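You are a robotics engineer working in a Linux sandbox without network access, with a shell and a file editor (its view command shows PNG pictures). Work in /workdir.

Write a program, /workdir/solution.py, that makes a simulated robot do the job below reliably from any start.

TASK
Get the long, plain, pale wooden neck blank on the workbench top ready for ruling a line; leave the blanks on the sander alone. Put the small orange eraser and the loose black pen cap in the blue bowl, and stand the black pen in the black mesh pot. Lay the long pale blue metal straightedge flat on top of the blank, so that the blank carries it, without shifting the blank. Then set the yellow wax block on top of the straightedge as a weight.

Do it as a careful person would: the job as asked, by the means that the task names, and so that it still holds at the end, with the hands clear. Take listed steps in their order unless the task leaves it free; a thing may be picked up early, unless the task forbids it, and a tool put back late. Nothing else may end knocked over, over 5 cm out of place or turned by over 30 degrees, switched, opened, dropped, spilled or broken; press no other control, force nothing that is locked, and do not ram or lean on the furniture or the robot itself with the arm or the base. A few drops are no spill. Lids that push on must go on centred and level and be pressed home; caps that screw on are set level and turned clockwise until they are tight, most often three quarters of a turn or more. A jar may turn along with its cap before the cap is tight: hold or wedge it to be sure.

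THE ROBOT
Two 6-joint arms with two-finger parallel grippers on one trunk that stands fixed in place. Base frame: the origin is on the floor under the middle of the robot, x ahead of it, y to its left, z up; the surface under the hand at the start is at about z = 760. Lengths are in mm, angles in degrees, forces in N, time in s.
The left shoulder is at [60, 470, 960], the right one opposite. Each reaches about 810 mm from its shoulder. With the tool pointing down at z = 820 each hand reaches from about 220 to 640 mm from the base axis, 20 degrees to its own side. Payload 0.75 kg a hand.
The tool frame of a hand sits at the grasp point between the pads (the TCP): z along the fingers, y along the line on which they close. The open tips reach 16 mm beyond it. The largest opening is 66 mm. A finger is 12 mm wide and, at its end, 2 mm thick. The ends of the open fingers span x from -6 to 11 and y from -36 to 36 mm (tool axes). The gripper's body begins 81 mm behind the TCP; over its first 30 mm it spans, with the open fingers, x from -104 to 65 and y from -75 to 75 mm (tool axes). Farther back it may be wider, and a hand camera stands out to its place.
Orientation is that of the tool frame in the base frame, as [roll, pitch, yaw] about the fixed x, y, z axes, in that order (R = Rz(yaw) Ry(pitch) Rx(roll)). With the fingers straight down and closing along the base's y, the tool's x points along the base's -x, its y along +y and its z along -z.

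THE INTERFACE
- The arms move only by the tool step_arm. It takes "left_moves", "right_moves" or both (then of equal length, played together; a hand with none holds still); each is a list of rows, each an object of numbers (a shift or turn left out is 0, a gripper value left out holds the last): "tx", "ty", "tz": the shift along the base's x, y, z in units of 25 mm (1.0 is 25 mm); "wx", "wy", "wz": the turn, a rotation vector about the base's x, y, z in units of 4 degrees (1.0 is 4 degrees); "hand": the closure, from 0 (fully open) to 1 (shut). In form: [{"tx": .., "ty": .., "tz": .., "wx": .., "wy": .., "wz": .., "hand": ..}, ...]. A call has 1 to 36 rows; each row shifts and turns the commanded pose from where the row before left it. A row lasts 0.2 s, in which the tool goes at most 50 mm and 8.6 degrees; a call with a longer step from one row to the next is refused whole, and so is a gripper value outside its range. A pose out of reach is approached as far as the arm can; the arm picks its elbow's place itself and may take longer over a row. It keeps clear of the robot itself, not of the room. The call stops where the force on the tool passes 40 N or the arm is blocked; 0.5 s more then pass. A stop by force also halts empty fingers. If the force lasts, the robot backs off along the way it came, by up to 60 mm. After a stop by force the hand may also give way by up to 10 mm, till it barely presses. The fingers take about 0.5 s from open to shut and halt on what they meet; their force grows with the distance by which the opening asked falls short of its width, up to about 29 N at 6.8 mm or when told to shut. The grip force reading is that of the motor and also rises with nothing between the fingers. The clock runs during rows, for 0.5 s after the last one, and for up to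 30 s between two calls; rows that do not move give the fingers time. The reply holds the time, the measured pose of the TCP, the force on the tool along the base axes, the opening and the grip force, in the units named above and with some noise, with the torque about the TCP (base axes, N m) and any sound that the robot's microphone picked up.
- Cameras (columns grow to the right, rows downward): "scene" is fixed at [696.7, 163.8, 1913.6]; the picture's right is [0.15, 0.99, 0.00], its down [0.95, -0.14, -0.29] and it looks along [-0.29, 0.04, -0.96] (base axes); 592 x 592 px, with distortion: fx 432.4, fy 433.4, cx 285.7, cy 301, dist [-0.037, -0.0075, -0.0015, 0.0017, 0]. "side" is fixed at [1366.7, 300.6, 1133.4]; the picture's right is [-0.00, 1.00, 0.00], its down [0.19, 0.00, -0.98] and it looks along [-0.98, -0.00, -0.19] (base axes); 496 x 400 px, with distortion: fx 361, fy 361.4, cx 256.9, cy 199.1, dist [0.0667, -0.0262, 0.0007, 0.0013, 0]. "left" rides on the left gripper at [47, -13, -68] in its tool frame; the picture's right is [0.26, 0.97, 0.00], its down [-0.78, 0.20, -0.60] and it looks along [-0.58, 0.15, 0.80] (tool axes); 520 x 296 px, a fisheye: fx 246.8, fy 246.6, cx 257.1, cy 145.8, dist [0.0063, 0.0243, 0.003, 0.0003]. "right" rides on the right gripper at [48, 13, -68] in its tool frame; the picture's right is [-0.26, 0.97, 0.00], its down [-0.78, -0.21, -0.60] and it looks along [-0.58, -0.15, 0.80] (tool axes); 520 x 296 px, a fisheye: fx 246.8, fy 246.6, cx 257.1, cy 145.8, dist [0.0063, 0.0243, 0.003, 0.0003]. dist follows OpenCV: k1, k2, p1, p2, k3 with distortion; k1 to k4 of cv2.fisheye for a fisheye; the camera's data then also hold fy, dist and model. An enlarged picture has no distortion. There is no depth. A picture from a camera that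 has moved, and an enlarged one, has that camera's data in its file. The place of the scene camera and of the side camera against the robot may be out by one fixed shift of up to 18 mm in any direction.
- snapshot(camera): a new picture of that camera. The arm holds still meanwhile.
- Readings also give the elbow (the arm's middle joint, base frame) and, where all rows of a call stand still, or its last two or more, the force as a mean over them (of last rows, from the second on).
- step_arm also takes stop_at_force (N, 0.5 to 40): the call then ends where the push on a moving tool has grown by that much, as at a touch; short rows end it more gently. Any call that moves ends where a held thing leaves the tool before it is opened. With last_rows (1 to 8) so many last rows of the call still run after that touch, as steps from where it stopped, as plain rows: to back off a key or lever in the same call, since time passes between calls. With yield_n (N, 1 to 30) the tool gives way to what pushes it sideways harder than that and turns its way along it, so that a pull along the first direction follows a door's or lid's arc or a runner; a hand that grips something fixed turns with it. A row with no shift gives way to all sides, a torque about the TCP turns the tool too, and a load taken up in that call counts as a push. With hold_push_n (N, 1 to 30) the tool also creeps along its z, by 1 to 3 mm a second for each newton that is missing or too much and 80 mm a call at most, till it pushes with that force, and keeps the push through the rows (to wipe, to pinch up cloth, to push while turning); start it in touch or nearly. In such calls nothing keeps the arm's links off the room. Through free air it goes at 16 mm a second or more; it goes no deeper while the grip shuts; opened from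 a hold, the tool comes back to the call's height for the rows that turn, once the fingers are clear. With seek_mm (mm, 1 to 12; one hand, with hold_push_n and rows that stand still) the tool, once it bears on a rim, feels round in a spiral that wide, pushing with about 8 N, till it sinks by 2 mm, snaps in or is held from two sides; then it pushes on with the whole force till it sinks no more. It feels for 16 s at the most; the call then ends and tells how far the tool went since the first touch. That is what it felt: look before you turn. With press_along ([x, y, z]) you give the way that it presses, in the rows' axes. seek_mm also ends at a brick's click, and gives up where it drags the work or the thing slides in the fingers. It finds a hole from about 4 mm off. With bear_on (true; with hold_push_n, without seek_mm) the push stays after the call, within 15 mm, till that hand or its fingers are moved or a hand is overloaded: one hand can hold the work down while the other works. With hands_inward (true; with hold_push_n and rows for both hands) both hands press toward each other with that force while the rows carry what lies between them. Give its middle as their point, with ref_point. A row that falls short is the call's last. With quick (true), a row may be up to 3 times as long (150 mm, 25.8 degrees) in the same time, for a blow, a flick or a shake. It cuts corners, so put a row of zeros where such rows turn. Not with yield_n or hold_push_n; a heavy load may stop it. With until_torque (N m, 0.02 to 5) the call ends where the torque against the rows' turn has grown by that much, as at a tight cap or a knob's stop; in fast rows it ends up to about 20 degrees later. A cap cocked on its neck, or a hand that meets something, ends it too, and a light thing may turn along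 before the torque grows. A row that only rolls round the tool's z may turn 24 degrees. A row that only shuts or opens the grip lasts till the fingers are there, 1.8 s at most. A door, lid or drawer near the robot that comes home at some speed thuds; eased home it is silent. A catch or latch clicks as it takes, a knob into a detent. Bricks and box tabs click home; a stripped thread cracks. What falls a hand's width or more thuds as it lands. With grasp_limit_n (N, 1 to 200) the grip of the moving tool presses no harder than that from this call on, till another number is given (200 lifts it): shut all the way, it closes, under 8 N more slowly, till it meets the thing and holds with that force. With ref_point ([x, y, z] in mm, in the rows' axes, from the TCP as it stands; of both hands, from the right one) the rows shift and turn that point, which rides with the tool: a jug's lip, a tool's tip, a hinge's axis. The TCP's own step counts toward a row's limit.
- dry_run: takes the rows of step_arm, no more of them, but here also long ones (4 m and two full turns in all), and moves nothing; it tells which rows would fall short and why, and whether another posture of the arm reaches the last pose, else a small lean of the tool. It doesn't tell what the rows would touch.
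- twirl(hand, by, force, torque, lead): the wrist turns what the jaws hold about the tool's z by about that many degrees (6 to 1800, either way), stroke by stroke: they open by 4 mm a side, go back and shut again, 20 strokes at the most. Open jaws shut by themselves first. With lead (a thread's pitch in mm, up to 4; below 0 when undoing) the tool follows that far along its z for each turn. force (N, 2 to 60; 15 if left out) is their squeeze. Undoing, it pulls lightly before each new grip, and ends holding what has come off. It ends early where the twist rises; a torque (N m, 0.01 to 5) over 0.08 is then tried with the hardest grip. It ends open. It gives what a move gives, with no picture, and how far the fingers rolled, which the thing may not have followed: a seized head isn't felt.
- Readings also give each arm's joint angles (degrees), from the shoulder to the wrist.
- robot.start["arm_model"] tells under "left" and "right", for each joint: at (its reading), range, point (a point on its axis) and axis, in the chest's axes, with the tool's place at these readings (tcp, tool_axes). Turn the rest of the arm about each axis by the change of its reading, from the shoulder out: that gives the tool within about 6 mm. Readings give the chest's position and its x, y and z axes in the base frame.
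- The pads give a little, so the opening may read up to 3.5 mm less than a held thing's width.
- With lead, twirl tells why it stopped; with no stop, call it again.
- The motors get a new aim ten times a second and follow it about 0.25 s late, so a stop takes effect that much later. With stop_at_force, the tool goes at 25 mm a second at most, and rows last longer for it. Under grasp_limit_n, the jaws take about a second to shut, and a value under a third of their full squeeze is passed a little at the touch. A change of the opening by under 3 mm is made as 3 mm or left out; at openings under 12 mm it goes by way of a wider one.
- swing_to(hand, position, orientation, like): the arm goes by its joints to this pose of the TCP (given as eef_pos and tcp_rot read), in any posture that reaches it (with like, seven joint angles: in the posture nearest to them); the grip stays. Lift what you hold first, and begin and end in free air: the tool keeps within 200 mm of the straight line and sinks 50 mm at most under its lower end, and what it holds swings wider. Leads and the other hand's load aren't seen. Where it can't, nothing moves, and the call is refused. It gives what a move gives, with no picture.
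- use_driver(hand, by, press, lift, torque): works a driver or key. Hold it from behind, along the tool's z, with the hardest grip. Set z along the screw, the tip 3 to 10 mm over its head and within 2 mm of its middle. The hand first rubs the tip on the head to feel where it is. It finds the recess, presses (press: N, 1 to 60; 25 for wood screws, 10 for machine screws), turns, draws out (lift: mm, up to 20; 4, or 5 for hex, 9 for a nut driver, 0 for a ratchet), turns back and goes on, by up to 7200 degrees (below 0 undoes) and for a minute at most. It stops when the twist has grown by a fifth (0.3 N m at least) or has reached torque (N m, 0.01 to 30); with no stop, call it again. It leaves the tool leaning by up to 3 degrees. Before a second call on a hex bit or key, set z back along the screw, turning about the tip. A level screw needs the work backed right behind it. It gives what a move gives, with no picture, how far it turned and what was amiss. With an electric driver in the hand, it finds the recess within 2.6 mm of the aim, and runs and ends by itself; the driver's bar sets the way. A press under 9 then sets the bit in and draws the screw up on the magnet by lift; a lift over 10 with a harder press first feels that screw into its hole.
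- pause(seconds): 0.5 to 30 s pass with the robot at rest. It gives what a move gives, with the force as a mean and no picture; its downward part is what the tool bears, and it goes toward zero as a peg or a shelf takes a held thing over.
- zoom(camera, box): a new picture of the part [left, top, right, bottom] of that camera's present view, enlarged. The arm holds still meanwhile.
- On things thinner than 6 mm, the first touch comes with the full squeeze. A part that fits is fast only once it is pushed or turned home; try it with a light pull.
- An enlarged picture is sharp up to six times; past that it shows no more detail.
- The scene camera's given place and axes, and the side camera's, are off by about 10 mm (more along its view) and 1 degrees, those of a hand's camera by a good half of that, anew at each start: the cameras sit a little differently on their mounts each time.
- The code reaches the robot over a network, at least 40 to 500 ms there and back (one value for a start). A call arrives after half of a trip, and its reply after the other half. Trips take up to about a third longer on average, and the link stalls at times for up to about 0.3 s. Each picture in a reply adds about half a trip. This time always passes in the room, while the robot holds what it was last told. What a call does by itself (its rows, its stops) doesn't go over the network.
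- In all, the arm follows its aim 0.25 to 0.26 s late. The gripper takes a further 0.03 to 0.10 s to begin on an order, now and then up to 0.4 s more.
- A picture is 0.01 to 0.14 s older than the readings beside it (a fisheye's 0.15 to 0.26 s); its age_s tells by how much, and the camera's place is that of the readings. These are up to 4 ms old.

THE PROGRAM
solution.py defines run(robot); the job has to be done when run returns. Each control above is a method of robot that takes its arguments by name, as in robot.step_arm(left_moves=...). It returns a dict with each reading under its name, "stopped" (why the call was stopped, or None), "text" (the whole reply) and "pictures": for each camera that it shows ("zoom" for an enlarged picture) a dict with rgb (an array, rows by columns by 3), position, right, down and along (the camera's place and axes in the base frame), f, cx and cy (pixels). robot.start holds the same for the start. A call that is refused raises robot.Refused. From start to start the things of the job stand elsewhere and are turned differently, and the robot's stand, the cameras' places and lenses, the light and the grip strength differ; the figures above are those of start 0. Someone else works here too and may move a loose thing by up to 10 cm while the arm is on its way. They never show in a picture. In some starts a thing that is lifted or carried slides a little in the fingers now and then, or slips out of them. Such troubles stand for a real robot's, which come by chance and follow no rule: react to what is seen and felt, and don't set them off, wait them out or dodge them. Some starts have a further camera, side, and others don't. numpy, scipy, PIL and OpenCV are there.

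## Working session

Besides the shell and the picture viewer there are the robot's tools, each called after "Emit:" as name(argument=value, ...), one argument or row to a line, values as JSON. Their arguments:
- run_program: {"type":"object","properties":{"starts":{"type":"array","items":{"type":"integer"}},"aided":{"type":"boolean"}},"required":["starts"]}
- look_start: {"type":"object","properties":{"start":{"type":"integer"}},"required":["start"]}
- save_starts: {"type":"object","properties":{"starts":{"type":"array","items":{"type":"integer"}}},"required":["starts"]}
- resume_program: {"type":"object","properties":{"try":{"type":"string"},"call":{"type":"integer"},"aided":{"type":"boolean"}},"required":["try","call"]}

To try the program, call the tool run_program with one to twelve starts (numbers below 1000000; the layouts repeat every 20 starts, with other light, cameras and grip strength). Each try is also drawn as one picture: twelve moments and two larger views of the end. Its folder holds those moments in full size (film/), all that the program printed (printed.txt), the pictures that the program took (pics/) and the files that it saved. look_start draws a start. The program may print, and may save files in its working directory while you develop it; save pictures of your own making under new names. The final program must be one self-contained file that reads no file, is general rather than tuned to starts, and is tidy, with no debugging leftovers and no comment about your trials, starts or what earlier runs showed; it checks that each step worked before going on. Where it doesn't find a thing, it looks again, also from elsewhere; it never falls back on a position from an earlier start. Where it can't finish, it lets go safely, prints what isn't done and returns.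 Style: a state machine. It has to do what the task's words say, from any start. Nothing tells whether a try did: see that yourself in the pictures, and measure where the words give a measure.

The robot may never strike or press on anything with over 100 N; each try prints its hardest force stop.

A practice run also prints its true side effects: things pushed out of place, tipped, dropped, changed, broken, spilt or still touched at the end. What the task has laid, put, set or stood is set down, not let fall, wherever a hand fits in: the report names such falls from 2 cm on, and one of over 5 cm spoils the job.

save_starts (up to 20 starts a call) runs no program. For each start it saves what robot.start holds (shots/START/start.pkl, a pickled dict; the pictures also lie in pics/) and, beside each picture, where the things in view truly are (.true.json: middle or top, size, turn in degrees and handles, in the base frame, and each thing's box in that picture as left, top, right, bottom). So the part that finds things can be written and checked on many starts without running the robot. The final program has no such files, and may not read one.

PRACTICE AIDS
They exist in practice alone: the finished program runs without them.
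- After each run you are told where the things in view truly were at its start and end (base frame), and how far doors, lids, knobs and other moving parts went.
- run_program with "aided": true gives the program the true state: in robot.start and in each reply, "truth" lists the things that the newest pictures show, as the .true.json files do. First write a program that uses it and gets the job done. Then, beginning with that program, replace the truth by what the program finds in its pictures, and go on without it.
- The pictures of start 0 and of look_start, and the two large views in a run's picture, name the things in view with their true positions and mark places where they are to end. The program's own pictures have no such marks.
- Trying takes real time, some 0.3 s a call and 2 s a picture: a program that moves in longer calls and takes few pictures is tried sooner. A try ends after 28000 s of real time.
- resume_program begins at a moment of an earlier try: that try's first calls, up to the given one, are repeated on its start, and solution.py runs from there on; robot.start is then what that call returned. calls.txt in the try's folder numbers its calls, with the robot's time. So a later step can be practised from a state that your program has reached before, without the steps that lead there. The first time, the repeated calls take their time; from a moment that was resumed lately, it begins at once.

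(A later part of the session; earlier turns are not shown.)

```bash
cd /workdir; cat src/p5_world.py src/p6_plan.py
```

```text
# ---------------------------------------------------------------------------------- the workplace

BOWL_FLOOR, BOWL_RIM = BENCH + 3, BENCH + 50
POT_FLOOR, POT_RIM, POT_RADIUS = BENCH + 4, BENCH + 98, 40.0


class Workplace:
    """The things of the job and where they were last seen."""

    def __init__(self):
        self.blank = Bar('neck blank', 822, (59, 45), -0.5)
        self.straightedge = Bar('straightedge', 1020, (44, 44), 1.0)
        self.eraser = Thing('eraser', block(62, 22, 12) + 12 * X, tinted(45, 15, 0.24, 0.38), 360,
                            hull=block(38, 22.5, 12.5), mark=((31, 0, 12), (1.05, 1.12, 1.12)))
        self.cap = Thing('pen cap', rod((35, 2), (21, 6)), thin_and_black, 180, hull=rod((21, 5), (8, 6)))
        self.pen = Thing('pen', rod((70, 3), (55, 4.5)), thin_and_black, 180)
        self.wax = Thing('wax block', block(70, 45, 22), tinted(84, 12, 0.22, 0.38), 180)
        self.bowl = Thing('bowl', vessel((8, 47), (50, 55)), tinted(-135, 25, 0.2, 0.33), 0)
        self.pot = Thing('pot', vessel((0, POT_RADIUS), (98, POT_RADIUS)), black_mesh, 0)
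        self.things = [self.bowl, self.pot, self.wax, self.eraser, self.pen, self.cap]
        self.pen_in_pot = False

    def area(self):
        """The corners of the part of the bench that the job takes place on."""
        middle = self.blank.pose[:2, 3]
        return middle - [95, 490], middle + [330, 400]

    def bare_bench(self):
        """Points that mostly show the bare bench."""
        if self.blank.pose is None:
            return plane_grid((450, 0), (700, 700), BENCH, 8)
        return plane_grid(self.blank.pose[:2, 3] + [50, -450], self.area()[1], BENCH, 8)

    @staticmethod
    def apart(points, thing):
        """The level distance of points from a thing's middle."""
        if thing.pose is None:
            return np.full(points.shape[:-1], np.inf)
        return np.linalg.norm(points[..., :2] - thing.position[:2], axis=-1)

    def resting_place(self, thing, eye, point):
        """Where a thing that was seen at this point truly lies: on a bar, in the bowl or on the bench."""
        def at_level(level):
            sight = point + thing.size[2] / 2 * Z - eye
            return eye + sight * (level + thing.size[2] / 2 - eye[2]) / sight[2] - thing.size[2] / 2 * Z

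        if thing not in (self.bowl, self.pot):
            for bar in (self.straightedge, self.blank):
                if bar.inset(at_level(bar.pose[2, 3])) > -1:
                    return at_level(bar.pose[2, 3])
            if self.apart(at_level(BOWL_FLOOR), self.bowl) < 50:
                return at_level(BOWL_FLOOR)
        return at_level(BENCH)

    def find(self, thing, view, radius=None):
        """Look for a thing within `radius` of its last place, or else on the whole bench."""
        low, high = self.area()
        level = BAR_TOP
        if thing in (self.bowl, self.pot):
            low, level = low + [100, 0], BENCH
        if radius is not None:
            low, high = (np.clip(thing.position[:2] + shift, low, high) for shift in (-radius, radius))
            level = thing.position[2]

        def allowed(points):
            free = ((low <= points[..., :2]) & (points[..., :2] <= high)).all(axis=-1)
            if thing in (self.pen, self.cap) and self.pot.pose is not None:
                free &= self.pot.outside(self.pot.pose, view.eye, points) > 4
            if thing is self.cap and self.pen.pose is not None:
                free &= self.pen.distance(points) > 6
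            return free

        fits = []
        for guess in thing.candidates(view, low, high, level, allowed):
            quality, pose = thing.fit(view, guess, level)
            rest = self.resting_place(thing, view.eye, pose[:3, 3])
            if abs(rest[2] - level) > 0.5:
                quality, pose = thing.fit(view, [*rest[:2], heading(pose[:, 0])], rest[2])
            fits.append((quality * allowed(pose[:3, 3]), pose))
        quality, pose = max(fits, key=lambda fit: fit[0], default=(0, None))
        self.dbg = fits
        if quality < (0.58 if radius is None else 0.48):
            return False
        if thing.period == 180 and thing.pose is not None and pose[:, 0] @ thing.pose[:, 0] < 0:
            pose = pose @ frame(0, rotation(180 * Z))
        thing.pose = pose
        return True

    def sees_pen_in_pot(self, view):
        """Look for a thick black line that rises out of the pot and over its rim."""
        middle = self.pot.position[:2]
        rim, foot = np.array([(np.r_[middle + top, POT_RIM], np.r_[middle + bottom, POT_FLOOR])
                              for top in circle(POT_RADIUS - 7, 90)
                              for bottom in (*circle(POT_RADIUS - 8, 16), *circle(16, 8))
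                              if top @ bottom <= 0]).swapaxes(0, 1)
        along = unit(rim - foot)[:, None]
        axis = foot[:, None] + np.linspace(80, 126, 16)[:, None] * along
        across = unit(np.cross(along, axis - view.eye))
        samples = [view.sample(axis + offset * across) for offset in (-8, -1.5, 0, 1.5, 8)]
        left, *core, right = (colours.max(axis=-1) for colours, _ in samples)
        core = np.max(core, axis=0)
        line = ramp(core / np.minimum(left, right), 0.8, 0.5) * ramp(core, 0.65, 0.45)
        score = (line * np.all([seen for _, seen in samples], axis=0)).mean(axis=1).max()
        self.dbg = score
        return score > 0.6

    def find_bars(self, view, stretch=False):
        """Find the straightedge, on the blank or beside it, and the blank unless it is covered."""
        if not self.straightedge.locate(view, stretch=stretch):
            return False
        if self.blank.pose is not None:
            on_top = BAR_TOP + BAR_HEIGHT
            sight = self.straightedge.pose[:3, 3] - view.eye
            if self.blank.inset(view.eye + sight * (on_top - view.eye[2]) / sight[2]) > 0:
                return self.straightedge.locate(view, on_top)
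        return self.blank.locate(view, beside=self.straightedge, stretch=stretch)

    def room(self, points, moved, hollow=False):
        """The distance of each point from the nearest obstacle other than `moved`."""
        height = points[:, 2]
        bowl, pot = (np.c_[self.apart(points, thing), height] for thing in (self.bowl, self.pot))
        distances = [height - BENCH, points[:, 1] - self.area()[0][1],
                     line_distance(bowl, (46, BENCH), (54, BOWL_RIM - 1)) - 3]
        if hollow:
            distances.append(line_distance(pot, (POT_RADIUS - 2, BENCH), (POT_RADIUS - 2, POT_RIM)) - 12)
        else:
            grown = np.array([POT_RADIUS + 4, POT_RIM + 2]) + self.pen_in_pot * np.array([25, 42])
            distances.append(box_distance(pot, -grown, grown))
        for thing in (self.blank, self.straightedge, self.wax, self.eraser, self.pen, self.cap):
            if thing is not moved and thing.pose is not None:
                distances.append(thing.distance(points))
        return np.min(distances, axis=0)


# ---------------------------------------------------------------------------------- planning

DOWN = np.diag([-1.0, 1.0, -1.0])   # fingers straight down, closing along y
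HOVER = 65.0                        # height above a grasp or set-down from which the hand looks


@dataclass
class Handling:
    """How a thing is taken between the fingers."""
    width: float
    opening: float              # of the fingers on the way down
    letting_go: float           # opening that frees it
    tip_height: float           # of the fingertips above what the thing rests on
    force: float
    places: tuple = (0,)        # where along the thing the fingers may go
    leans: tuple = (0, 10, 20, 30)      # of the hand about the line on which the fingers close
    rolls: tuple = (0, 10)              # of the hand about the thing's length
    lift: float = HOVER
    pace: float = 20.0                  # mm a row while it is carried


@dataclass
class Grasp:
    handling: Handling
    place: float
    flip: float
    lean: float
    roll: float

    def tool(self, roll):
        """The tool's pose in the thing's frame."""
        axes = rotation(roll * X) @ rotation(self.lean * Y) @ rotation(self.flip * Z) @ DOWN
        dip = abs(axes[2, 0]) * TIP_WIDTH / 2 + abs(axes[2, 1]) * self.handling.opening / 2
        return frame([self.place, 0, self.handling.tip_height + dip] - axes @ TIP, axes)

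    @property
    def approach(self):
        return self.tool(self.roll)

    @property
    def lookout(self):
        """The pose before the approach, from which the hand camera has the thing in view."""
        return self.approach @ frame([8, 0, -HOVER])

    @property
    def holding(self):
        """The pads square the thing up as they close, which takes the roll out."""
        return self.tool(0)


@dataclass
class Site:
    """Where a thing is to be set down, and how much play it has there."""
    middle: np.ndarray          # of the floor that it is to rest on
    yaws: tuple
    play: tuple                 # first search steps for along, aside, yaw, tilt, roll and height
    aside: float = 0.0          # wanted offset from the middle, across the thing
    upright: bool = False
    hover: float = HOVER


class Planner:
    """Picks hand poses that the arm reaches easily and that keep clear of everything else."""

    def __init__(self, kinematics, workplace):
        self.kinematics = kinematics
        self.workplace = workplace

    def strain(self, tool):
        """Grows near full stretch, near a joint's stop and near a straight wrist."""
        joints = self.kinematics.inverse(tool)
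        low, high = self.kinematics.limits.T
        stretch = np.linalg.norm(self.kinematics.to_wrist(tool))
        excess = np.r_[(stretch - 545) / 8, (stretch - 580) / 1.5, (28 - joints[4]) / 4,
                       (20 - np.minimum(joints - low, high - joints)) / 2]
        return (np.maximum(excess, 0)**2).sum() + (joints[5] / 150)**2

    def crowding(self, tool, gap, moved):
        """Grows as the hand nears an obstacle; parts far from the fingertips need more room."""
        points = hand_points(gap)
        wanted = 0.13 * (TIP[2] - points[:, 2])
        return max((wanted - self.workplace.room(carry(tool, points), moved)).max(), 0)**2

    def set_down(self, thing, grasp, holding, site):
        """The cost and the tool pose of the best way to set the held thing down."""
        middle = (thing.body.min(axis=0) + thing.body.max(axis=0)) / 2
        stance = rotation(-90 * np.sign(grasp.place) * Y) if site.upright else np.eye(3)

        def resting(values):
            along, aside, yaw, tilt, roll, height = values
            axes = rotation(yaw * Z) @ rotation(tilt * Y) @ rotation(roll * X) @ stance
            depth = -((thing.body - middle) @ axes[2]).min()
            centre = site.middle + rotation(yaw * Z) @ [along, aside, depth + abs(height)]
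            return frame(centre - axes @ middle, axes)

        def cost(values):
            along, aside, _, tilt, roll, height = values
            pose = resting(values)
            tool = pose @ holding
            squeeze = min(self.workplace.room(carry(pose, thing.body) + Z, thing, hollow=True).min() - 1, 0)
            wishes = np.array([along / 8, (abs(aside) - site.aside) / 5, tilt / 8, roll / 10, height / 3])
            return (wishes @ wishes + squeeze**2 + self.crowding(tool, grasp.handling.letting_go, thing)
                    + max(self.strain(tool), self.strain(raised(tool, site.hover))))

        starts = [[0, aside, yaw, 0, 0, 0] for yaw in site.yaws for aside in {site.aside, -site.aside}]
        rough = [climb(lambda values: -cost(values), start, 2 * np.array(site.play) * [0, 0, 0, 1, 1, 0], 1)
                 for start in starts]
        best, score = max((climb(lambda values: -cost(values), start, site.play, 3)
                           for start, _ in sorted(rough, key=lambda found: -found[1])[:3]),
                          key=lambda found: found[1])
        return -score, resting(best) @ holding

    def grasp(self, thing, handling, site):
        """The grasp that costs least, counting the set-down that it leads to."""
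        options = []
        for place, flip, lean, roll in product(handling.places, (0, 180), *(
                {sign * angle for angle in angles for sign in (-1, 1)}
                for angles in (handling.leans, handling.rolls))):
            grasp = Grasp(handling, place, flip, lean, roll)
            tool = thing.pose @ grasp.approach
            cost = (max(self.strain(tool), self.strain(raised(tool, HOVER))) + (lean / 20)**2 + (roll / 6)**2
                    + self.crowding(tool, handling.opening, thing))
            options.append((cost, grasp))
        best, tried = (150, None), set()
        for cost, grasp in sorted(options, key=lambda option: option[0]):
            if cost < best[0] and (grasp.place, grasp.flip, grasp.lean) not in tried and len(tried) < 10:
                tried.add((grasp.place, grasp.flip, grasp.lean))
                best = min(best, (cost + self.set_down(thing, grasp, grasp.holding, site)[0], grasp), key=lambda option: option[0])
        self.dbg = best[0]
        if best[1] is None:
            raise Setback(f'the hand cannot take the {thing.name} from where it lies to where it belongs')
        return best[1]

    def arc(self, start, goal, count):
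        """Poses from start to goal, as the joints swing evenly and the height changes evenly."""
        first, last = self.kinematics.inverse(start), self.kinematics.inverse(goal)
        poses = []
        for share in np.linspace(0, 1, count):
            poses.append(self.kinematics.forward(first + share * (last - first)))
            poses[-1][2, 3] = start[2, 3] + share * (goal[2, 3] - start[2, 3])
        return poses

    def way(self, start, goal, gap, load, moved):
        """The lowest clear way from start to goal; `load` are points of the held thing."""
        points = np.vstack([hand_points(gap), load])
        margin = 14 if len(load) else 22
        for height in np.arange(min(start[2, 3], goal[2, 3]), 1060, 6):
            ends = [raised(pose, max(height - pose[2, 3], 0)) for pose in (start, goal)]
            poses = self.arc(*ends, 40)
            if self.workplace.room(np.vstack([carry(pose, points) for pose in poses]), moved).min() > margin:
                break
        return poses
```

```bash
cd /workdir; cat src/p7_arm.py; cat dev/tail.py dev/lib.py dev/ed.py dev/d1.py
```

```text
# ---------------------------------------------------------------------------------- moving and looking

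REST = {'tx': 0.0}                  # a row in which the arm stands still


def row(change):
    return dict(zip(('tx', 'ty', 'tz', 'wx', 'wy', 'wz'), (change / np.repeat([25, 4], 3)).tolist()))


def rows_between(poses, pace):
    """Rows for step_arm along these poses, easing in and out, `pace` mm a row at the most."""
    steps = np.array([difference(after, before) for before, after in zip(poses, poses[1:])])
    effort = np.maximum(np.linalg.norm(steps[:, :3], axis=1) / pace,
                        np.linalg.norm(steps[:, 3:], axis=1) / min(pace / 3.5, 7)) + 1e-6
    marks = np.r_[0, np.cumsum(effort)]
    count = int(marks[-1]) + 3
    speeds = np.minimum(np.minimum(np.arange(1, count + 1), np.arange(count, 0, -1)) / 3, 1)
    stations = [poses[0]]
    for mark in np.cumsum(speeds) / speeds.sum() * marks[-1]:
        leg = min(np.searchsorted(marks, mark), len(steps)) - 1
        stations.append(displaced(poses[leg], steps[leg] * (mark - marks[leg]) / effort[leg]))
    return [row(difference(after, before)) for before, after in zip(stations, stations[1:])]


class Arm:
    """The left arm, moved in true poses: each move starts from what the joints read."""

    def __init__(self, robot):
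        self.robot = robot
        self.kinematics = Kinematics(robot.start)
        self.read(robot.start)
        mount = np.linalg.inv(self.reading) @ Camera(robot.start['pictures']['left']).given
        self.calibration = Calibration(self.kinematics, mount)
        self.load = np.zeros((0, 3))    # points of the held thing, in the tool frame
        self.held_gap, self.pace = 0.0, 32.0
        self.play = np.zeros(6)         # how far each joint trails its command, by friction

    def read(self, reply):
        self.reading = frame(reply['left_eef_pos'],
                             Rotation.from_euler('xyz', reply['left_tcp_rot'], degrees=True).as_matrix())
        self.joints = np.array(reply['left_joint angles'], float)[Kinematics.USED]
        self.gap = reply['left_finger_gap']
        self.force = np.array(reply['left_force'], float)

    @property
    def pose(self):
        return self.calibration.true_tool(self.reading, self.joints)

    @property
    def holds_something(self):
        return len(self.load) > 0 and self.gap > 0.4 * self.held_gap

    def send(self, rows, **options):
        for first in range(0, len(rows), 36):
            try:
                reply = self.robot.step_arm(left_moves=rows[first:first + 36], **options)
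            except self.robot.Refused as refusal:
                raise Setback(f'a move was refused: {refusal}') from None
            self.read(reply)
            if reply['stopped']:
                raise Setback(f'a move was stopped: {reply["stopped"]}')
            if len(self.load) and not self.holds_something:
                raise Setback('the held thing has left the fingers')

    def measure_play(self):
        """Rock the joints to and fro: at each reversal they lose twice their play."""
        swing, losses = np.array([2.0, -5.0, 4.0, 2.0, 2.0, 2.0]), []
        for sign in (1, -1, 1, -1, 1):
            before = self.kinematics.inverse(self.reading)
            self.send(rows_between([self.reading, self.kinematics.forward(before + sign * swing)], 12) + [REST])
            losses.append(np.abs(swing) - np.abs(self.kinematics.inverse(self.reading) - before))
        self.play = np.clip(np.mean(losses[1:], axis=0) / 2, 0, 2.5)

    def follow(self, poses, pace=None):
        """Go through these poses. Each joint is led by its play, which is let out again at the end."""
        path = [self.calibration.joints_for(pose) for pose in (self.pose, *poses)]
        lead, commands = np.zeros(6), [path[0]]
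        for before, after in zip(path, path[1:]):
            lead = np.clip(lead + (after - before) / 0.2, -1, 1)
            commands += [before + lead * self.play, after + lead * self.play]
        commands = [self.kinematics.forward(joints) for joints in commands]
        let_out = row(difference(self.kinematics.forward(path[-1]), commands[-1]))
        self.send(rows_between(commands, pace or self.pace) + [REST, REST, let_out])

    def straight_to(self, goal, pace=None):
        start = self.pose
        change = difference(goal, start)
        shares = np.linspace(0, 1, int(np.linalg.norm(change[:3]) / 12) + 2)[1:]
        self.follow([displaced(start, share * change) for share in shares], pace)

    def settle(self, goal, near=3.0, tries=3):
        """Move to a pose, and again while the soft joints leave the tool more than `near` mm off."""
        for _ in range(tries):
            error = difference(goal, self.pose)
            if np.linalg.norm(error[:3]) < near and np.linalg.norm(error[3:]) < near / 3:
                return
            self.straight_to(goal)

    def lower(self, goal, slack):
        """Come down by halves, keeping over the goal. The tool may meet something `slack` mm early."""
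        unmade = np.zeros(6)            # what was commanded since the tool last sank freely
        for _ in range(14):
            start = self.pose
            error = difference(goal, start)
            height, push = -error[2], -unmade[2]
            if height < 0.8 or push > (3.5 if height < slack else 14):
                break
            drop = max(height, 1.5) if height < 5 else height / 2 + 1
            change = np.r_[error[:2], -drop, error[3:]]
            if height < 2.5 or (height < slack and push > 0):
                change = np.r_[-drop * Z, 0, 0, 0]
            elif np.linalg.norm(error[:2]) > 3 + height / 2:
                change[2] = 0
            self.straight_to(displaced(start, change), pace=min(self.pace, 7 + drop / 3))
            made = difference(self.pose, start)
            unmade = np.zeros(6) if made[2] < 0.6 * change[2] else unmade + change - made
        if push > 2:
            self.send([row(-unmade)])
        if height > slack:
            raise Setback(f'the hand met something {height:.0f} mm above where it was going')

    def open(self, gap):
        self.load, self.pace = np.zeros((0, 3)), 32.0
        self.send([{'hand': 1 - gap / OPEN}, REST])

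    def shut(self, force):
        self.send([{'hand': 1.0}] + [REST] * 4, grasp_limit_n=force)

    def hold(self, load, pace):
        self.load, self.held_gap, self.pace = load, self.gap, pace

    def wait(self):
        self.read(self.robot.pause(seconds=0.6))

    def hand_camera(self):
        self.wait()
        return Camera(self.robot.snapshot(camera='left')['pictures']['left'])

    def match(self, camera, joints):
        """Mask the fingers and their load in a hand picture and give it its true pose."""
        camera.pose = self.calibration.mount(self.calibration.values)
        for side in (-1, 1):
            camera.hide(finger_points(self.gap, side), 4)
        if len(self.load):
            camera.hide(self.load, 10)
        return self.calibration.place(camera, joints)

    def scene_cameras(self, spots):
        """The scene camera's whole picture and an enlargement round each spot, with the arm masked."""
        whole = Camera(self.robot.snapshot(camera='scene')['pictures']['scene'])
        cameras = [whole] + [self.enlarge(whole, spot) for spot in spots]
        elbow, wrist, _ = self.kinematics.links(self.joints)
        ball = 45 * np.vstack([np.eye(3), -np.eye(3)])
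        parts = [carry(self.pose, points) for points in
                 (finger_points(self.gap, -1), finger_points(self.gap, 1), HAND_BODY)]
        parts += [np.vstack([one + ball, other + ball]) for one, other in
                  ((self.kinematics.shoulder, elbow), (elbow, wrist), (wrist, carry(self.pose, -120 * Z)))]
        for camera in cameras:
            camera.pose = self.calibration.scene_pose(camera)
            for points in parts:
                camera.hide(points, int(camera.focal[0] / 200))
        return cameras

    def enlarge(self, whole, spot):
        half = 260 * whole.focal[0] / np.linalg.norm(spot - whole.pose[:3, 3])
        middle = np.clip(whole.project(spot), half, np.array(whole.rgb.shape[1::-1]) - half)
        box = np.r_[middle - half, middle + half].astype(int).tolist()
        return Camera(self.robot.zoom(camera='scene', box=box)['pictures']['zoom'])




# ---- development logging
import pickle, traceback, time
class _Proxy:
    def __init__(s, robot):
        s.r=robot; s.start=robot.start; s.Refused=robot.Refused; s.log=[('start',{},robot.start,None)]; s.job=None; s.out=open('trace.txt','w'); s.truth={}; s.n=0; s.t=0
    def say(s,*a): print(*a,file=s.out); s.out.flush()
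    def __getattr__(s,name):
        def call(**kw):
            r=getattr(s.r,name)(**kw); s.n+=1
            for t in r.get('truth') or []: s.truth[t['name']]=t
            j=s.job; C=j.arm.calibration
            s.log.append((name,kw,r,dict(values=C.values.copy(),local=C.local.copy(),load=j.arm.load.copy(),holding=j.holding,poses={t.name:t.pose for t in j.workplace.things+[j.workplace.blank,j.workplace.straightedge]})))
            if 'left_eef_pos' in r and name=='step_arm':
                s.t=r['time']; rows=kw.get('left_moves',[]); d=np.array([[q.get(k,0) for k in('tx','ty','tz')] for q in rows]).reshape(-1,3).sum(0)*25
                T=C.true_tool(frame(r['left_eef_pos'],Rotation.from_euler('xyz',r['left_tcp_rot'],degrees=True).as_matrix()),np.array(r['left_joint angles'])[Kinematics.USED])
                s.say(f'  {s.n} t{s.t:.0f} {len(rows)}r d',np.round(d,1),'tip',np.round(carry(T,TIP),1),'F',np.round(r['left_force']),'gap',r['left_finger_gap'],r['stopped'] or '')
            return r
        return call
_N={'eraser':'eraser','pen cap':'pen cap','pen':'ballpoint pen','wax block':'wax block','bowl':'parts bowl','pot':'pen pot','straightedge':'straightedge','neck blank':'long neck blank'}
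def run(robot):
    np.set_printoptions(precision=2,suppress=True,linewidth=200)
    P=_Proxy(robot)
    import builtins; globals()['print']=lambda *a,**k:(builtins.print(*a,**k),None if k else P.say('!!',*a))
    def tr(name):
        t=P.truth.get(_N[name]); return f"true {t['centre']} yaw {t['yaw']} tilt {t['tilt']}" if t else ''
    def wrap(cls,name,show):
        f=getattr(cls,name); f=getattr(f,'orig',f)
        def g(self,*a,**k):
            r=f(self,*a,**k); P.say(show(self,r,*a,**k)); return r
        g.orig=f; setattr(cls,name,g)
    pz=lambda t: f'{np.round(t.pose[:3,3],1)} yaw {heading(t.pose[:,0]):.2f}' if t.pose is not None else 'none'
    wrap(Workplace,'find',lambda s,r,t,v,rad=None:f" find {t.name} {'hand' if v.cameras[0].fisheye else 'scene'} {r} q{np.round(sorted([f[0] for f in s.dbg],reverse=True)[:4],2)} {pz(t)} {tr(t.name)}")
    wrap(Bar,'locate',lambda s,r,*a,**k:f" bar {s.name} {r} q{s.quality:.2f} {pz(s)} {tr(s.name)}")
    wrap(Calibration,'place',lambda s,r,*a:f" place {r} {int(s.dbg[0])}/{s.dbg[1]} own {np.round(s.dbg2[-1],2) if r else ''}")
    wrap(Planner,'grasp',lambda s,r,*a:f" grasp {r.place,r.flip,r.lean,r.roll} cost {s.dbg:.0f}")
    wrap(Arm,'lower',lambda s,r,goal,**k:f" lowered err {np.round(difference(s.pose,goal),2)}")
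    wrap(Arm,'measure_play',lambda s,r:f" play {s.play}")
    wrap(Workplace,'sees_pen_in_pot',lambda s,r,v:f" pen in pot {s.dbg:.2f} {tr('pen')}")
    job=Job.__new__(Job); P.job=job; job.__init__(P)
    job.note=lambda st:P.say(f'{st.name} {job.step.thing.name if job.step else ""} call {P.n} t{P.t:.0f}')
    try: job.run()
    finally:
        P.say('calib',job.arm.calibration.values); pickle.dump(P.log,open('log.pkl','wb'))
import sys,pickle,cv2,numpy as np
sys.path.insert(0,'/workdir/src')
from main import *
np.set_printoptions(precision=2,suppress=True,linewidth=200)
def load(run): return pickle.load(open(f'/workdir/runs/{run}/log.pkl','rb'))
class Fake:
    def __init__(s,start): s.start=start
def state(L,i):
    """arm and workplace as they were just after call i had been digested"""
    arm=Arm(Fake(L[0][2])); W=Workplace()
    r=next(L[k][2] for k in range(i,-1,-1) if 'left_eef_pos' in L[k][2]); arm.read(r)
    nxt=L[min(i+1,len(L)-1)][3]; arm.calibration.values=nxt['values']; arm.calibration.local=nxt['local']; arm.load=L[i][3]['load']
    for t in W.things+[W.blank,W.straightedge]: t.pose=L[i][3]['poses'][t.name]
    return arm,W
def hand(L,i):
    arm,W=state(L,i); c=Camera(L[i][2]['pictures']['left']); C=arm.calibration
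    c.pose=C.mount(C.values)
    for side in (-1,1): c.hide(finger_points(arm.gap,side),4)
    if len(arm.load): c.hide(arm.load,10)
    c.pose=C.true_tool(c.given@np.linalg.inv(C.nominal_mount),arm.joints)@C.mount(C.values)
    return arm,W,View([c]).balance(W.bare_bench())
def scene(L,i):
    """scene view whose snapshot is call i"""
    arm,W=state(L,i); it=iter(range(i,len(L)))
    class R:
        def snapshot(s,**k): return L[next(it)][2]
        zoom=snapshot
    arm.robot=R(); n=0
    while i+n+1<len(L) and L[i+n+1][0]=='zoom': n+=1
    return arm,W,View(arm.scene_cameras([np.array([400.,300,760])]*n)).balance(W.bare_bench())
def anyview(L,i): return hand(L,i) if L[i][1]['camera']=='left' else scene(L,i)
def sub(p,a,b):
    p='/workdir/src/'+p; s=open(p).read(); assert s.count(a)==1,(p,a,s.count(a)); open(p,'w').write(s.replace(a,b))
def between(p,a,b,new):
    p='/workdir/src/'+p; s=open(p).read(); assert s.count(a)==1,(p,a,s.count(a)); i=s.index(a); j=s.index(b,i) if b else len(s); open(p,'w').write(s[:i]+new+s[j:])
from lib import *
rows=[]; cache={}
for a in sys.argv[1:]:
    run,i,name=a.split(':'); L=cache.get(run) or cache.setdefault(run,load(run)); arm,W,v=anyview(L,int(i)); t=getattr(W,name); p0=t.pose
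    ok=W.find(t,v,130); print(a,ok,sorted([round(float(f[0]),2) for f in W.dbg])[::-1],t.pose[:3,3],'was',p0[:3,3])
    g,e,s=t.look(v,p0[:2,3]-120,p0[:2,3]+119.7,p0[2,3],0.8)
    col,_=v.sample(g)
    A=np.clip(col*160,0,255)*(0.4+0.6*s[...,None]); B=np.repeat(e[...,None]*255,3,2); B[~s]=(0,0,90)
    B[np.abs(t.outside(p0,v.eye,g))<0.45]=(0,200,0); B[np.abs(t.outside(t.pose,v.eye,g))<0.45]=(255,0,0)
    c=v.cameras[-1]; P=c.rgb.copy(); P[cv2.morphologyEx(c.hidden,cv2.MORPH_GRADIENT,np.ones((2,2)))>0]=(255,0,255)
    P=P if c.fisheye else cv2.resize(P,(300,300),interpolation=cv2.INTER_AREA); P=np.pad(P,((0,300-P.shape[0]),(0,520-P.shape[1]),(0,0)))
    rows.append(np.hstack([P,A,B]).astype(np.uint8))
cv2.imwrite('/workdir/view/a.png',np.vstack(rows)[...,::-1])
```

```bash
cd /workdir; cat src/p8_job.py
```

```text
# ---------------------------------------------------------------------------------- the steps of the job

ALL_WAYS = tuple(range(0, 360, 30))


class Step:
    """One thing, how it is handled and what it is to go in or on."""

    def __init__(self, job, task, thing, target, handling):
        self.job, self.place = job, job.workplace
        self.task, self.thing, self.target, self.handling = task, thing, target, handling

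    def see_thing(self):
        """With the hand near the thing: find it afresh."""
        return self.job.refind(self.thing)

    def see_target(self):
        """With the thing held above its site: find the target afresh."""
        return self.job.refind(self.target)

    def see_result(self):
        """With the hand raised again: find the thing where it was set down."""
        self.job.look_at(self.thing.position)
        return self.job.refind(self.thing)


class PutInBowl(Step):
    def site(self):
        aside = self.handling.letting_go / 2 if self.thing is self.place.eraser else 19
        return Site(np.r_[self.target.position[:2], BOWL_FLOOR], ALL_WAYS, (5, 5, 10, 6, 6, 4), aside - 3)

    def see_result(self):
        self.job.look_at(self.thing.position)
        return self.job.refind(self.target) and self.job.refind(self.thing)

    def done(self):
        return self.thing.pose is not None and self.place.apart(self.thing.position, self.target) < 48


class StandInPot(Step):
    def site(self):
        return Site(np.r_[self.target.position[:2], POT_FLOOR], ALL_WAYS, (4, 4, 10, 6, 6, 0),
                    upright=True, hover=POT_RIM - POT_FLOOR + 20)

    def see_target(self):
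        return self.job.refind(self.target, by_hand=False)

    def see_result(self):
        """The pen shows in the pot or, black against black, it lies nowhere round the standing pot."""
        self.thing.pose, self.place.pen_in_pot = None, True
        first = self.job.arm.pose
        for aside in (0, 50, -50):
            self.job.travel(first @ frame([0, aside, -abs(aside)]), near=15)
            if self.place.sees_pen_in_pot(self.job.hand_view()):
                return True
        before = self.target.position
        self.job.survey()
        self.place.pen_in_pot &= self.place.apart(before, self.target) < 20
        return self.place.pen_in_pot

    def done(self):
        return self.place.pen_in_pot


class LayStraightedge(Step):
    def site(self):
        along = np.clip(self.target.local(self.thing.position)[0], -90, 90)
        return Site(carry(self.target.pose, along * X), (heading(self.target.pose[:, 0]),), (0,) * 6, hover=22)

    def see_thing(self):
        self.job.hand_view()
        return self.place.find_bars(self.job.scene_view([]))

    def see_target(self):
        self.job.hand_view()
        self.job.scene_view([])
        return True

    see_result = see_thing

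    def done(self):
        if self.thing.pose is None or self.thing.position[2] < BAR_TOP + 10:
            return False
        ends = carry(self.target.pose, np.outer((-0.5, 0.5), self.target.length * X))
        return np.abs(self.thing.local(ends)[:, 1]).max() < 11


class WeighDown(Step):
    def site(self):
        along = self.target.local(self.place.blank.position)[0] / 2
        yaw = heading(self.target.pose[:, 0])
        return Site(carry(self.target.pose, along * X), (yaw, yaw + 180), (15, 0, 0, 0, 0, 0), hover=35)

    def see_target(self):
        self.job.hand_view()
        return self.place.find_bars(self.job.scene_view([]))

    def done(self):
        return self.thing.pose is not None and self.target.inset(self.thing.position) > 11


# ---------------------------------------------------------------------------------- the state machine

class State(Enum):
    CALIBRATE = auto()
    SURVEY = auto()
    CHOOSE = auto()
    SEARCH = auto()
    APPROACH = auto()
    GRASP = auto()
    CARRY = auto()
    SET_DOWN = auto()
    CHECK = auto()
    RECOVER = auto()
    FINISH = auto()
    END = auto()


def hand_pose(position, yaw, lean=0.0, toward=0.0):
    """Fingers down and turned by `yaw`, then leant so that they point toward a compass heading."""
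    return frame(position, rotation(lean * rotation(toward * Z) @ -Y) @ rotation(yaw * Z) @ DOWN)


class Job:
    PARKED = [hand_pose((100, 200, 1150), -70), hand_pose((170, 700, 1150), 60)]    # out of the camera's way
    RIGHT_STOWED = np.array([130, -80, 1140])
    MOST_SETBACKS = 8           # for each step

    def __init__(self, robot):
        self.robot = robot
        self.arm = Arm(robot)
        self.workplace = place = Workplace()
        self.planner = Planner(self.arm.kinematics, place)
        self.steps = [
            PutInBowl(self, 'put the eraser in the bowl', place.eraser, place.bowl,
                      Handling(22, 40, 30, 2.5, 12, places=(8,))),
            PutInBowl(self, 'put the pen cap in the bowl', place.cap, place.bowl,
                      Handling(12, 28, 20, 1.5, 10)),
            StandInPot(self, 'stand the pen in the pot', place.pen, place.pot,
                       Handling(9, 26, 34, 1.0, 14, places=(-38, 38), leans=(10, 20, 30), rolls=(0,))),
            LayStraightedge(self, 'lay the straightedge on the blank', place.straightedge, place.blank,
                            Handling(44, 60, 64, -16, 200, leans=(0,), rolls=(0,), lift=44, pace=8)),
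            WeighDown(self, 'set the wax block on the straightedge', place.wax, place.straightedge,
                      Handling(45, 66, 66, 6, 18, leans=(0, 10, 20), rolls=(0, 8)))]
        self.step = self.grasp = self.holding = self.picked_at = self.goal = None
        self.setbacks = Counter()
        self.calibrated = self.surveyed = False

    def run(self):
        handlers = {State.CALIBRATE: self.calibrate, State.SURVEY: self.survey, State.CHOOSE: self.choose,
                    State.SEARCH: self.search, State.APPROACH: self.approach, State.GRASP: self.take,
                    State.CARRY: self.bring, State.SET_DOWN: self.set_down, State.CHECK: self.check,
                    State.RECOVER: self.recover, State.FINISH: self.finish}
        state = State.CALIBRATE
        while state is not State.END:
            try:
                self.note(state)
                state = handlers[state]()
            except Setback as setback:
                print(f'{state.name}: {setback}')
                self.setbacks[self.step] += 1
                if state is State.FINISH:
                    state = State.END
                else:
                    state = State.RECOVER if self.setbacks[self.step] < self.MOST_SETBACKS else State.FINISH
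        undone = [step.task for step in self.steps if not step.done()]
        print('Not done: ' + '; '.join(undone) if undone else 'All steps are done.')

    def note(self, state):
        pass

    # -- looking and travelling

    def hand_view(self):
        camera = self.arm.hand_camera()
        self.arm.match(camera, self.arm.joints)
        return View([camera]).balance(self.workplace.bare_bench())

    def scene_view(self, spots):
        return View(self.arm.scene_cameras(spots)).balance(self.workplace.bare_bench())

    def whole_bench(self):
        return self.scene_view([self.workplace.blank.position + [110, y, 0] for y in (380, 30, -300)])

    def refind(self, thing, by_hand=True):
        """Look for a thing near its last place with one camera and, failing that, with the other."""
        views = [self.hand_view, lambda: self.scene_view([thing.position])]
        return any(self.workplace.find(thing, view(), 130) for view in (views if by_hand else views[::-1]))

    def travel(self, goal, near=4.0):
        """Go up as far as needed, across, and down to the goal."""
        arm = self.arm
        if np.linalg.norm(difference(goal, arm.pose) * np.repeat([1, 3], 3)) < near:
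            return
        moved = self.step.thing if len(arm.load) else None
        poses = self.planner.way(arm.pose, goal, arm.gap, arm.load, moved)
        if poses[0][2, 3] > arm.pose[2, 3] + 3:
            arm.settle(poses[0], near=6, tries=2)
        arm.follow(poses[1:])
        arm.settle(goal, near, tries=2)

    def look_at(self, point):
        """Shift the hand, as it is turned, till its camera has this point well in view."""
        axes = self.arm.pose[:3, :3]
        self.travel(frame(point + 10 * Z, axes) @ frame([10, 0, -HOVER - 30]), near=12)

    def park(self):
        pose = self.PARKED[0 if self.calibrated else self.setbacks[None] % 2]
        if self.workplace.blank.pose is None:
            self.arm.follow(self.planner.arc(self.arm.pose, pose, 20)[1:])
        else:
            self.travel(pose, near=40)

    def lookouts(self):
        """Hand poses from which its camera sees the bench in different ways."""
        middle = np.r_[self.workplace.blank.position[:2], BENCH + 12 * (self.setbacks[self.step] % 3)]
        return [hand_pose(middle + offset, *turn) for offset, *turn in (
            ((20, 0, 240), 0), ((0, 70, 155), -90), ((30, 100, 155), 60),
            ((140, -30, 165), -20, 15, -20), ((40, -210, 185), -30, 25, -50))]

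    def take_stock(self, view):
        place = self.workplace
        settled = [step.thing for step in self.steps if step.done()]
        if not place.find_bars(view):
            raise Setback('the blank and the straightedge are not in sight')
        for thing in place.things:
            if not place.find(thing, view) and thing not in settled:
                thing.pose = None
        place.pen_in_pot &= place.pen.pose is None

    # -- the states

    def calibrate(self):
        arm, place = self.arm, self.workplace
        right = frame(self.robot.pause(seconds=0.5)['right_eef_pos'])
        if right[1, 3] > -200:
            self.robot.step_arm(right_moves=rows_between([right, frame(self.RIGHT_STOWED)], 30))
        self.park()
        arm.calibration = calibration = Calibration(arm.kinematics, arm.calibration.nominal_mount)
        place.blank.pose = None
        if not place.find_bars(self.scene_view([]), stretch=True):
            raise Setback('the blank and the straightedge are not in sight')
        view = self.whole_bench()
        calibration.map = BenchMap(view, place.blank, place.straightedge)
        pictures = []
        for pose in self.lookouts():
            self.travel(pose, near=25)
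            if not pictures:
                arm.measure_play()
            pictures.append((arm.hand_camera(), arm.joints))
        if not calibration.fit_fingers([camera for camera, _ in pictures], arm.gap):
            raise Setback('the hand camera does not show the fingers clearly')
        if sum(arm.match(*picture) for picture in pictures) < 3:
            raise Setback('the hand camera does not recognise the bench')
        for camera in view.cameras:
            camera.pose = calibration.scene_pose(camera)
        self.take_stock(view)
        self.calibrated = True
        return State.CHOOSE

    def survey(self):
        self.park()
        self.take_stock(self.whole_bench())
        self.surveyed = True
        return State.CHOOSE

    def choose(self):
        self.step = next((step for step in self.steps if not step.done()), None)
        if self.step is None:
            return State.FINISH if self.surveyed else State.SURVEY
        self.surveyed = False
        return State.SEARCH if self.step.thing.pose is None or self.step.target.pose is None else State.APPROACH

    def search(self):
        thing = self.step.target if self.step.target.pose is None else self.step.thing
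        for pose in self.lookouts():
            self.travel(pose, near=25)
            if self.workplace.find(thing, self.hand_view()):
                return State.CHOOSE
        raise Setback(f'the {thing.name} is nowhere to be seen')

    def approach(self):
        step, thing = self.step, self.step.thing
        self.grasp = self.planner.grasp(thing, step.handling, step.site())
        before = thing.pose
        self.travel(thing.pose @ self.grasp.lookout, near=7)
        self.arm.open(step.handling.opening)
        if not step.see_thing():
            raise Setback(f'the {thing.name} is no longer where it was')
        change = difference(thing.pose, before)
        if np.linalg.norm(change[:3]) < 15 and np.linalg.norm(change[3:]) < 12 and not step.done():
            return State.GRASP
        self.setbacks[step] += 0.5
        return State.CHOOSE if self.setbacks[step] < self.MOST_SETBACKS else State.FINISH

    def take(self):
        arm, thing, handling = self.arm, self.step.thing, self.step.handling
        self.picked_at = thing.pose @ self.grasp.approach
        arm.lower(self.picked_at, slack=3.5)
        arm.shut(handling.force)
        if not 0.6 * handling.width - 1.5 < arm.gap < handling.width + 5:
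            raise Setback(f'the fingers shut to {arm.gap:.0f} mm, which is not the width of the {thing.name}')
        if thing is self.workplace.straightedge:
            arm.calibration.map.forget_bars()
        self.holding = self.grasp.holding
        arm.hold(carry(np.linalg.inv(self.holding), thing.body), handling.pace)
        arm.settle(raised(self.picked_at, handling.lift), near=5, tries=3)
        return State.CARRY

    def bring(self):
        step = self.step
        for _ in range(4):
            site = step.site()
            _, self.goal = self.planner.set_down(step.thing, self.grasp, self.holding, site)
            self.travel(raised(self.goal, site.hover))
            if not step.see_target():
                raise Setback(f'the {step.target.name} is no longer where it was')
            shift = step.site().middle - site.middle
            if np.linalg.norm(shift) < 12:
                self.goal = frame(shift) @ self.goal
                return State.SET_DOWN
        raise Setback(f'the {step.target.name} is somewhere else at each look')

    def set_down(self):
        self.let_go(raised(self.goal, -1.5))
        self.step.thing.pose = self.goal @ np.linalg.inv(self.holding)
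        return State.CHECK

    def let_go(self, goal):
        self.arm.lower(goal, slack=12)
        self.arm.open(self.step.handling.letting_go)
        self.arm.settle(raised(self.arm.pose, HOVER), near=10, tries=2)

    def check(self):
        self.arm.open(OPEN)
        if not (self.step.see_result() and self.step.done()):
            raise Setback(f'the {self.step.thing.name} is not seen where it was set down')
        return State.CHOOSE

    def recover(self):
        arm = self.arm
        arm.wait()
        if not self.calibrated:
            return State.CALIBRATE
        if arm.holds_something:
            self.travel(raised(self.picked_at, self.step.handling.lift))
            view = self.whole_bench()
            for thing in (self.workplace.bowl, self.workplace.pot):
                self.workplace.find(thing, view)
            return State.CARRY
        arm.open(max(arm.gap, self.step.handling.opening if self.step else 0))
        arm.settle(raised(arm.pose, np.clip(BENCH + 220 - arm.pose[2, 3], 0, HOVER)), near=10, tries=2)
        return State.SURVEY

    def finish(self):
        self.arm.wait()
        if self.arm.holds_something:
            self.travel(raised(self.picked_at, self.step.handling.lift))
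            self.let_go(self.picked_at)
        self.arm.open(OPEN)
        self.park()
        return State.END


def run(robot):
    Job(robot).run()
```

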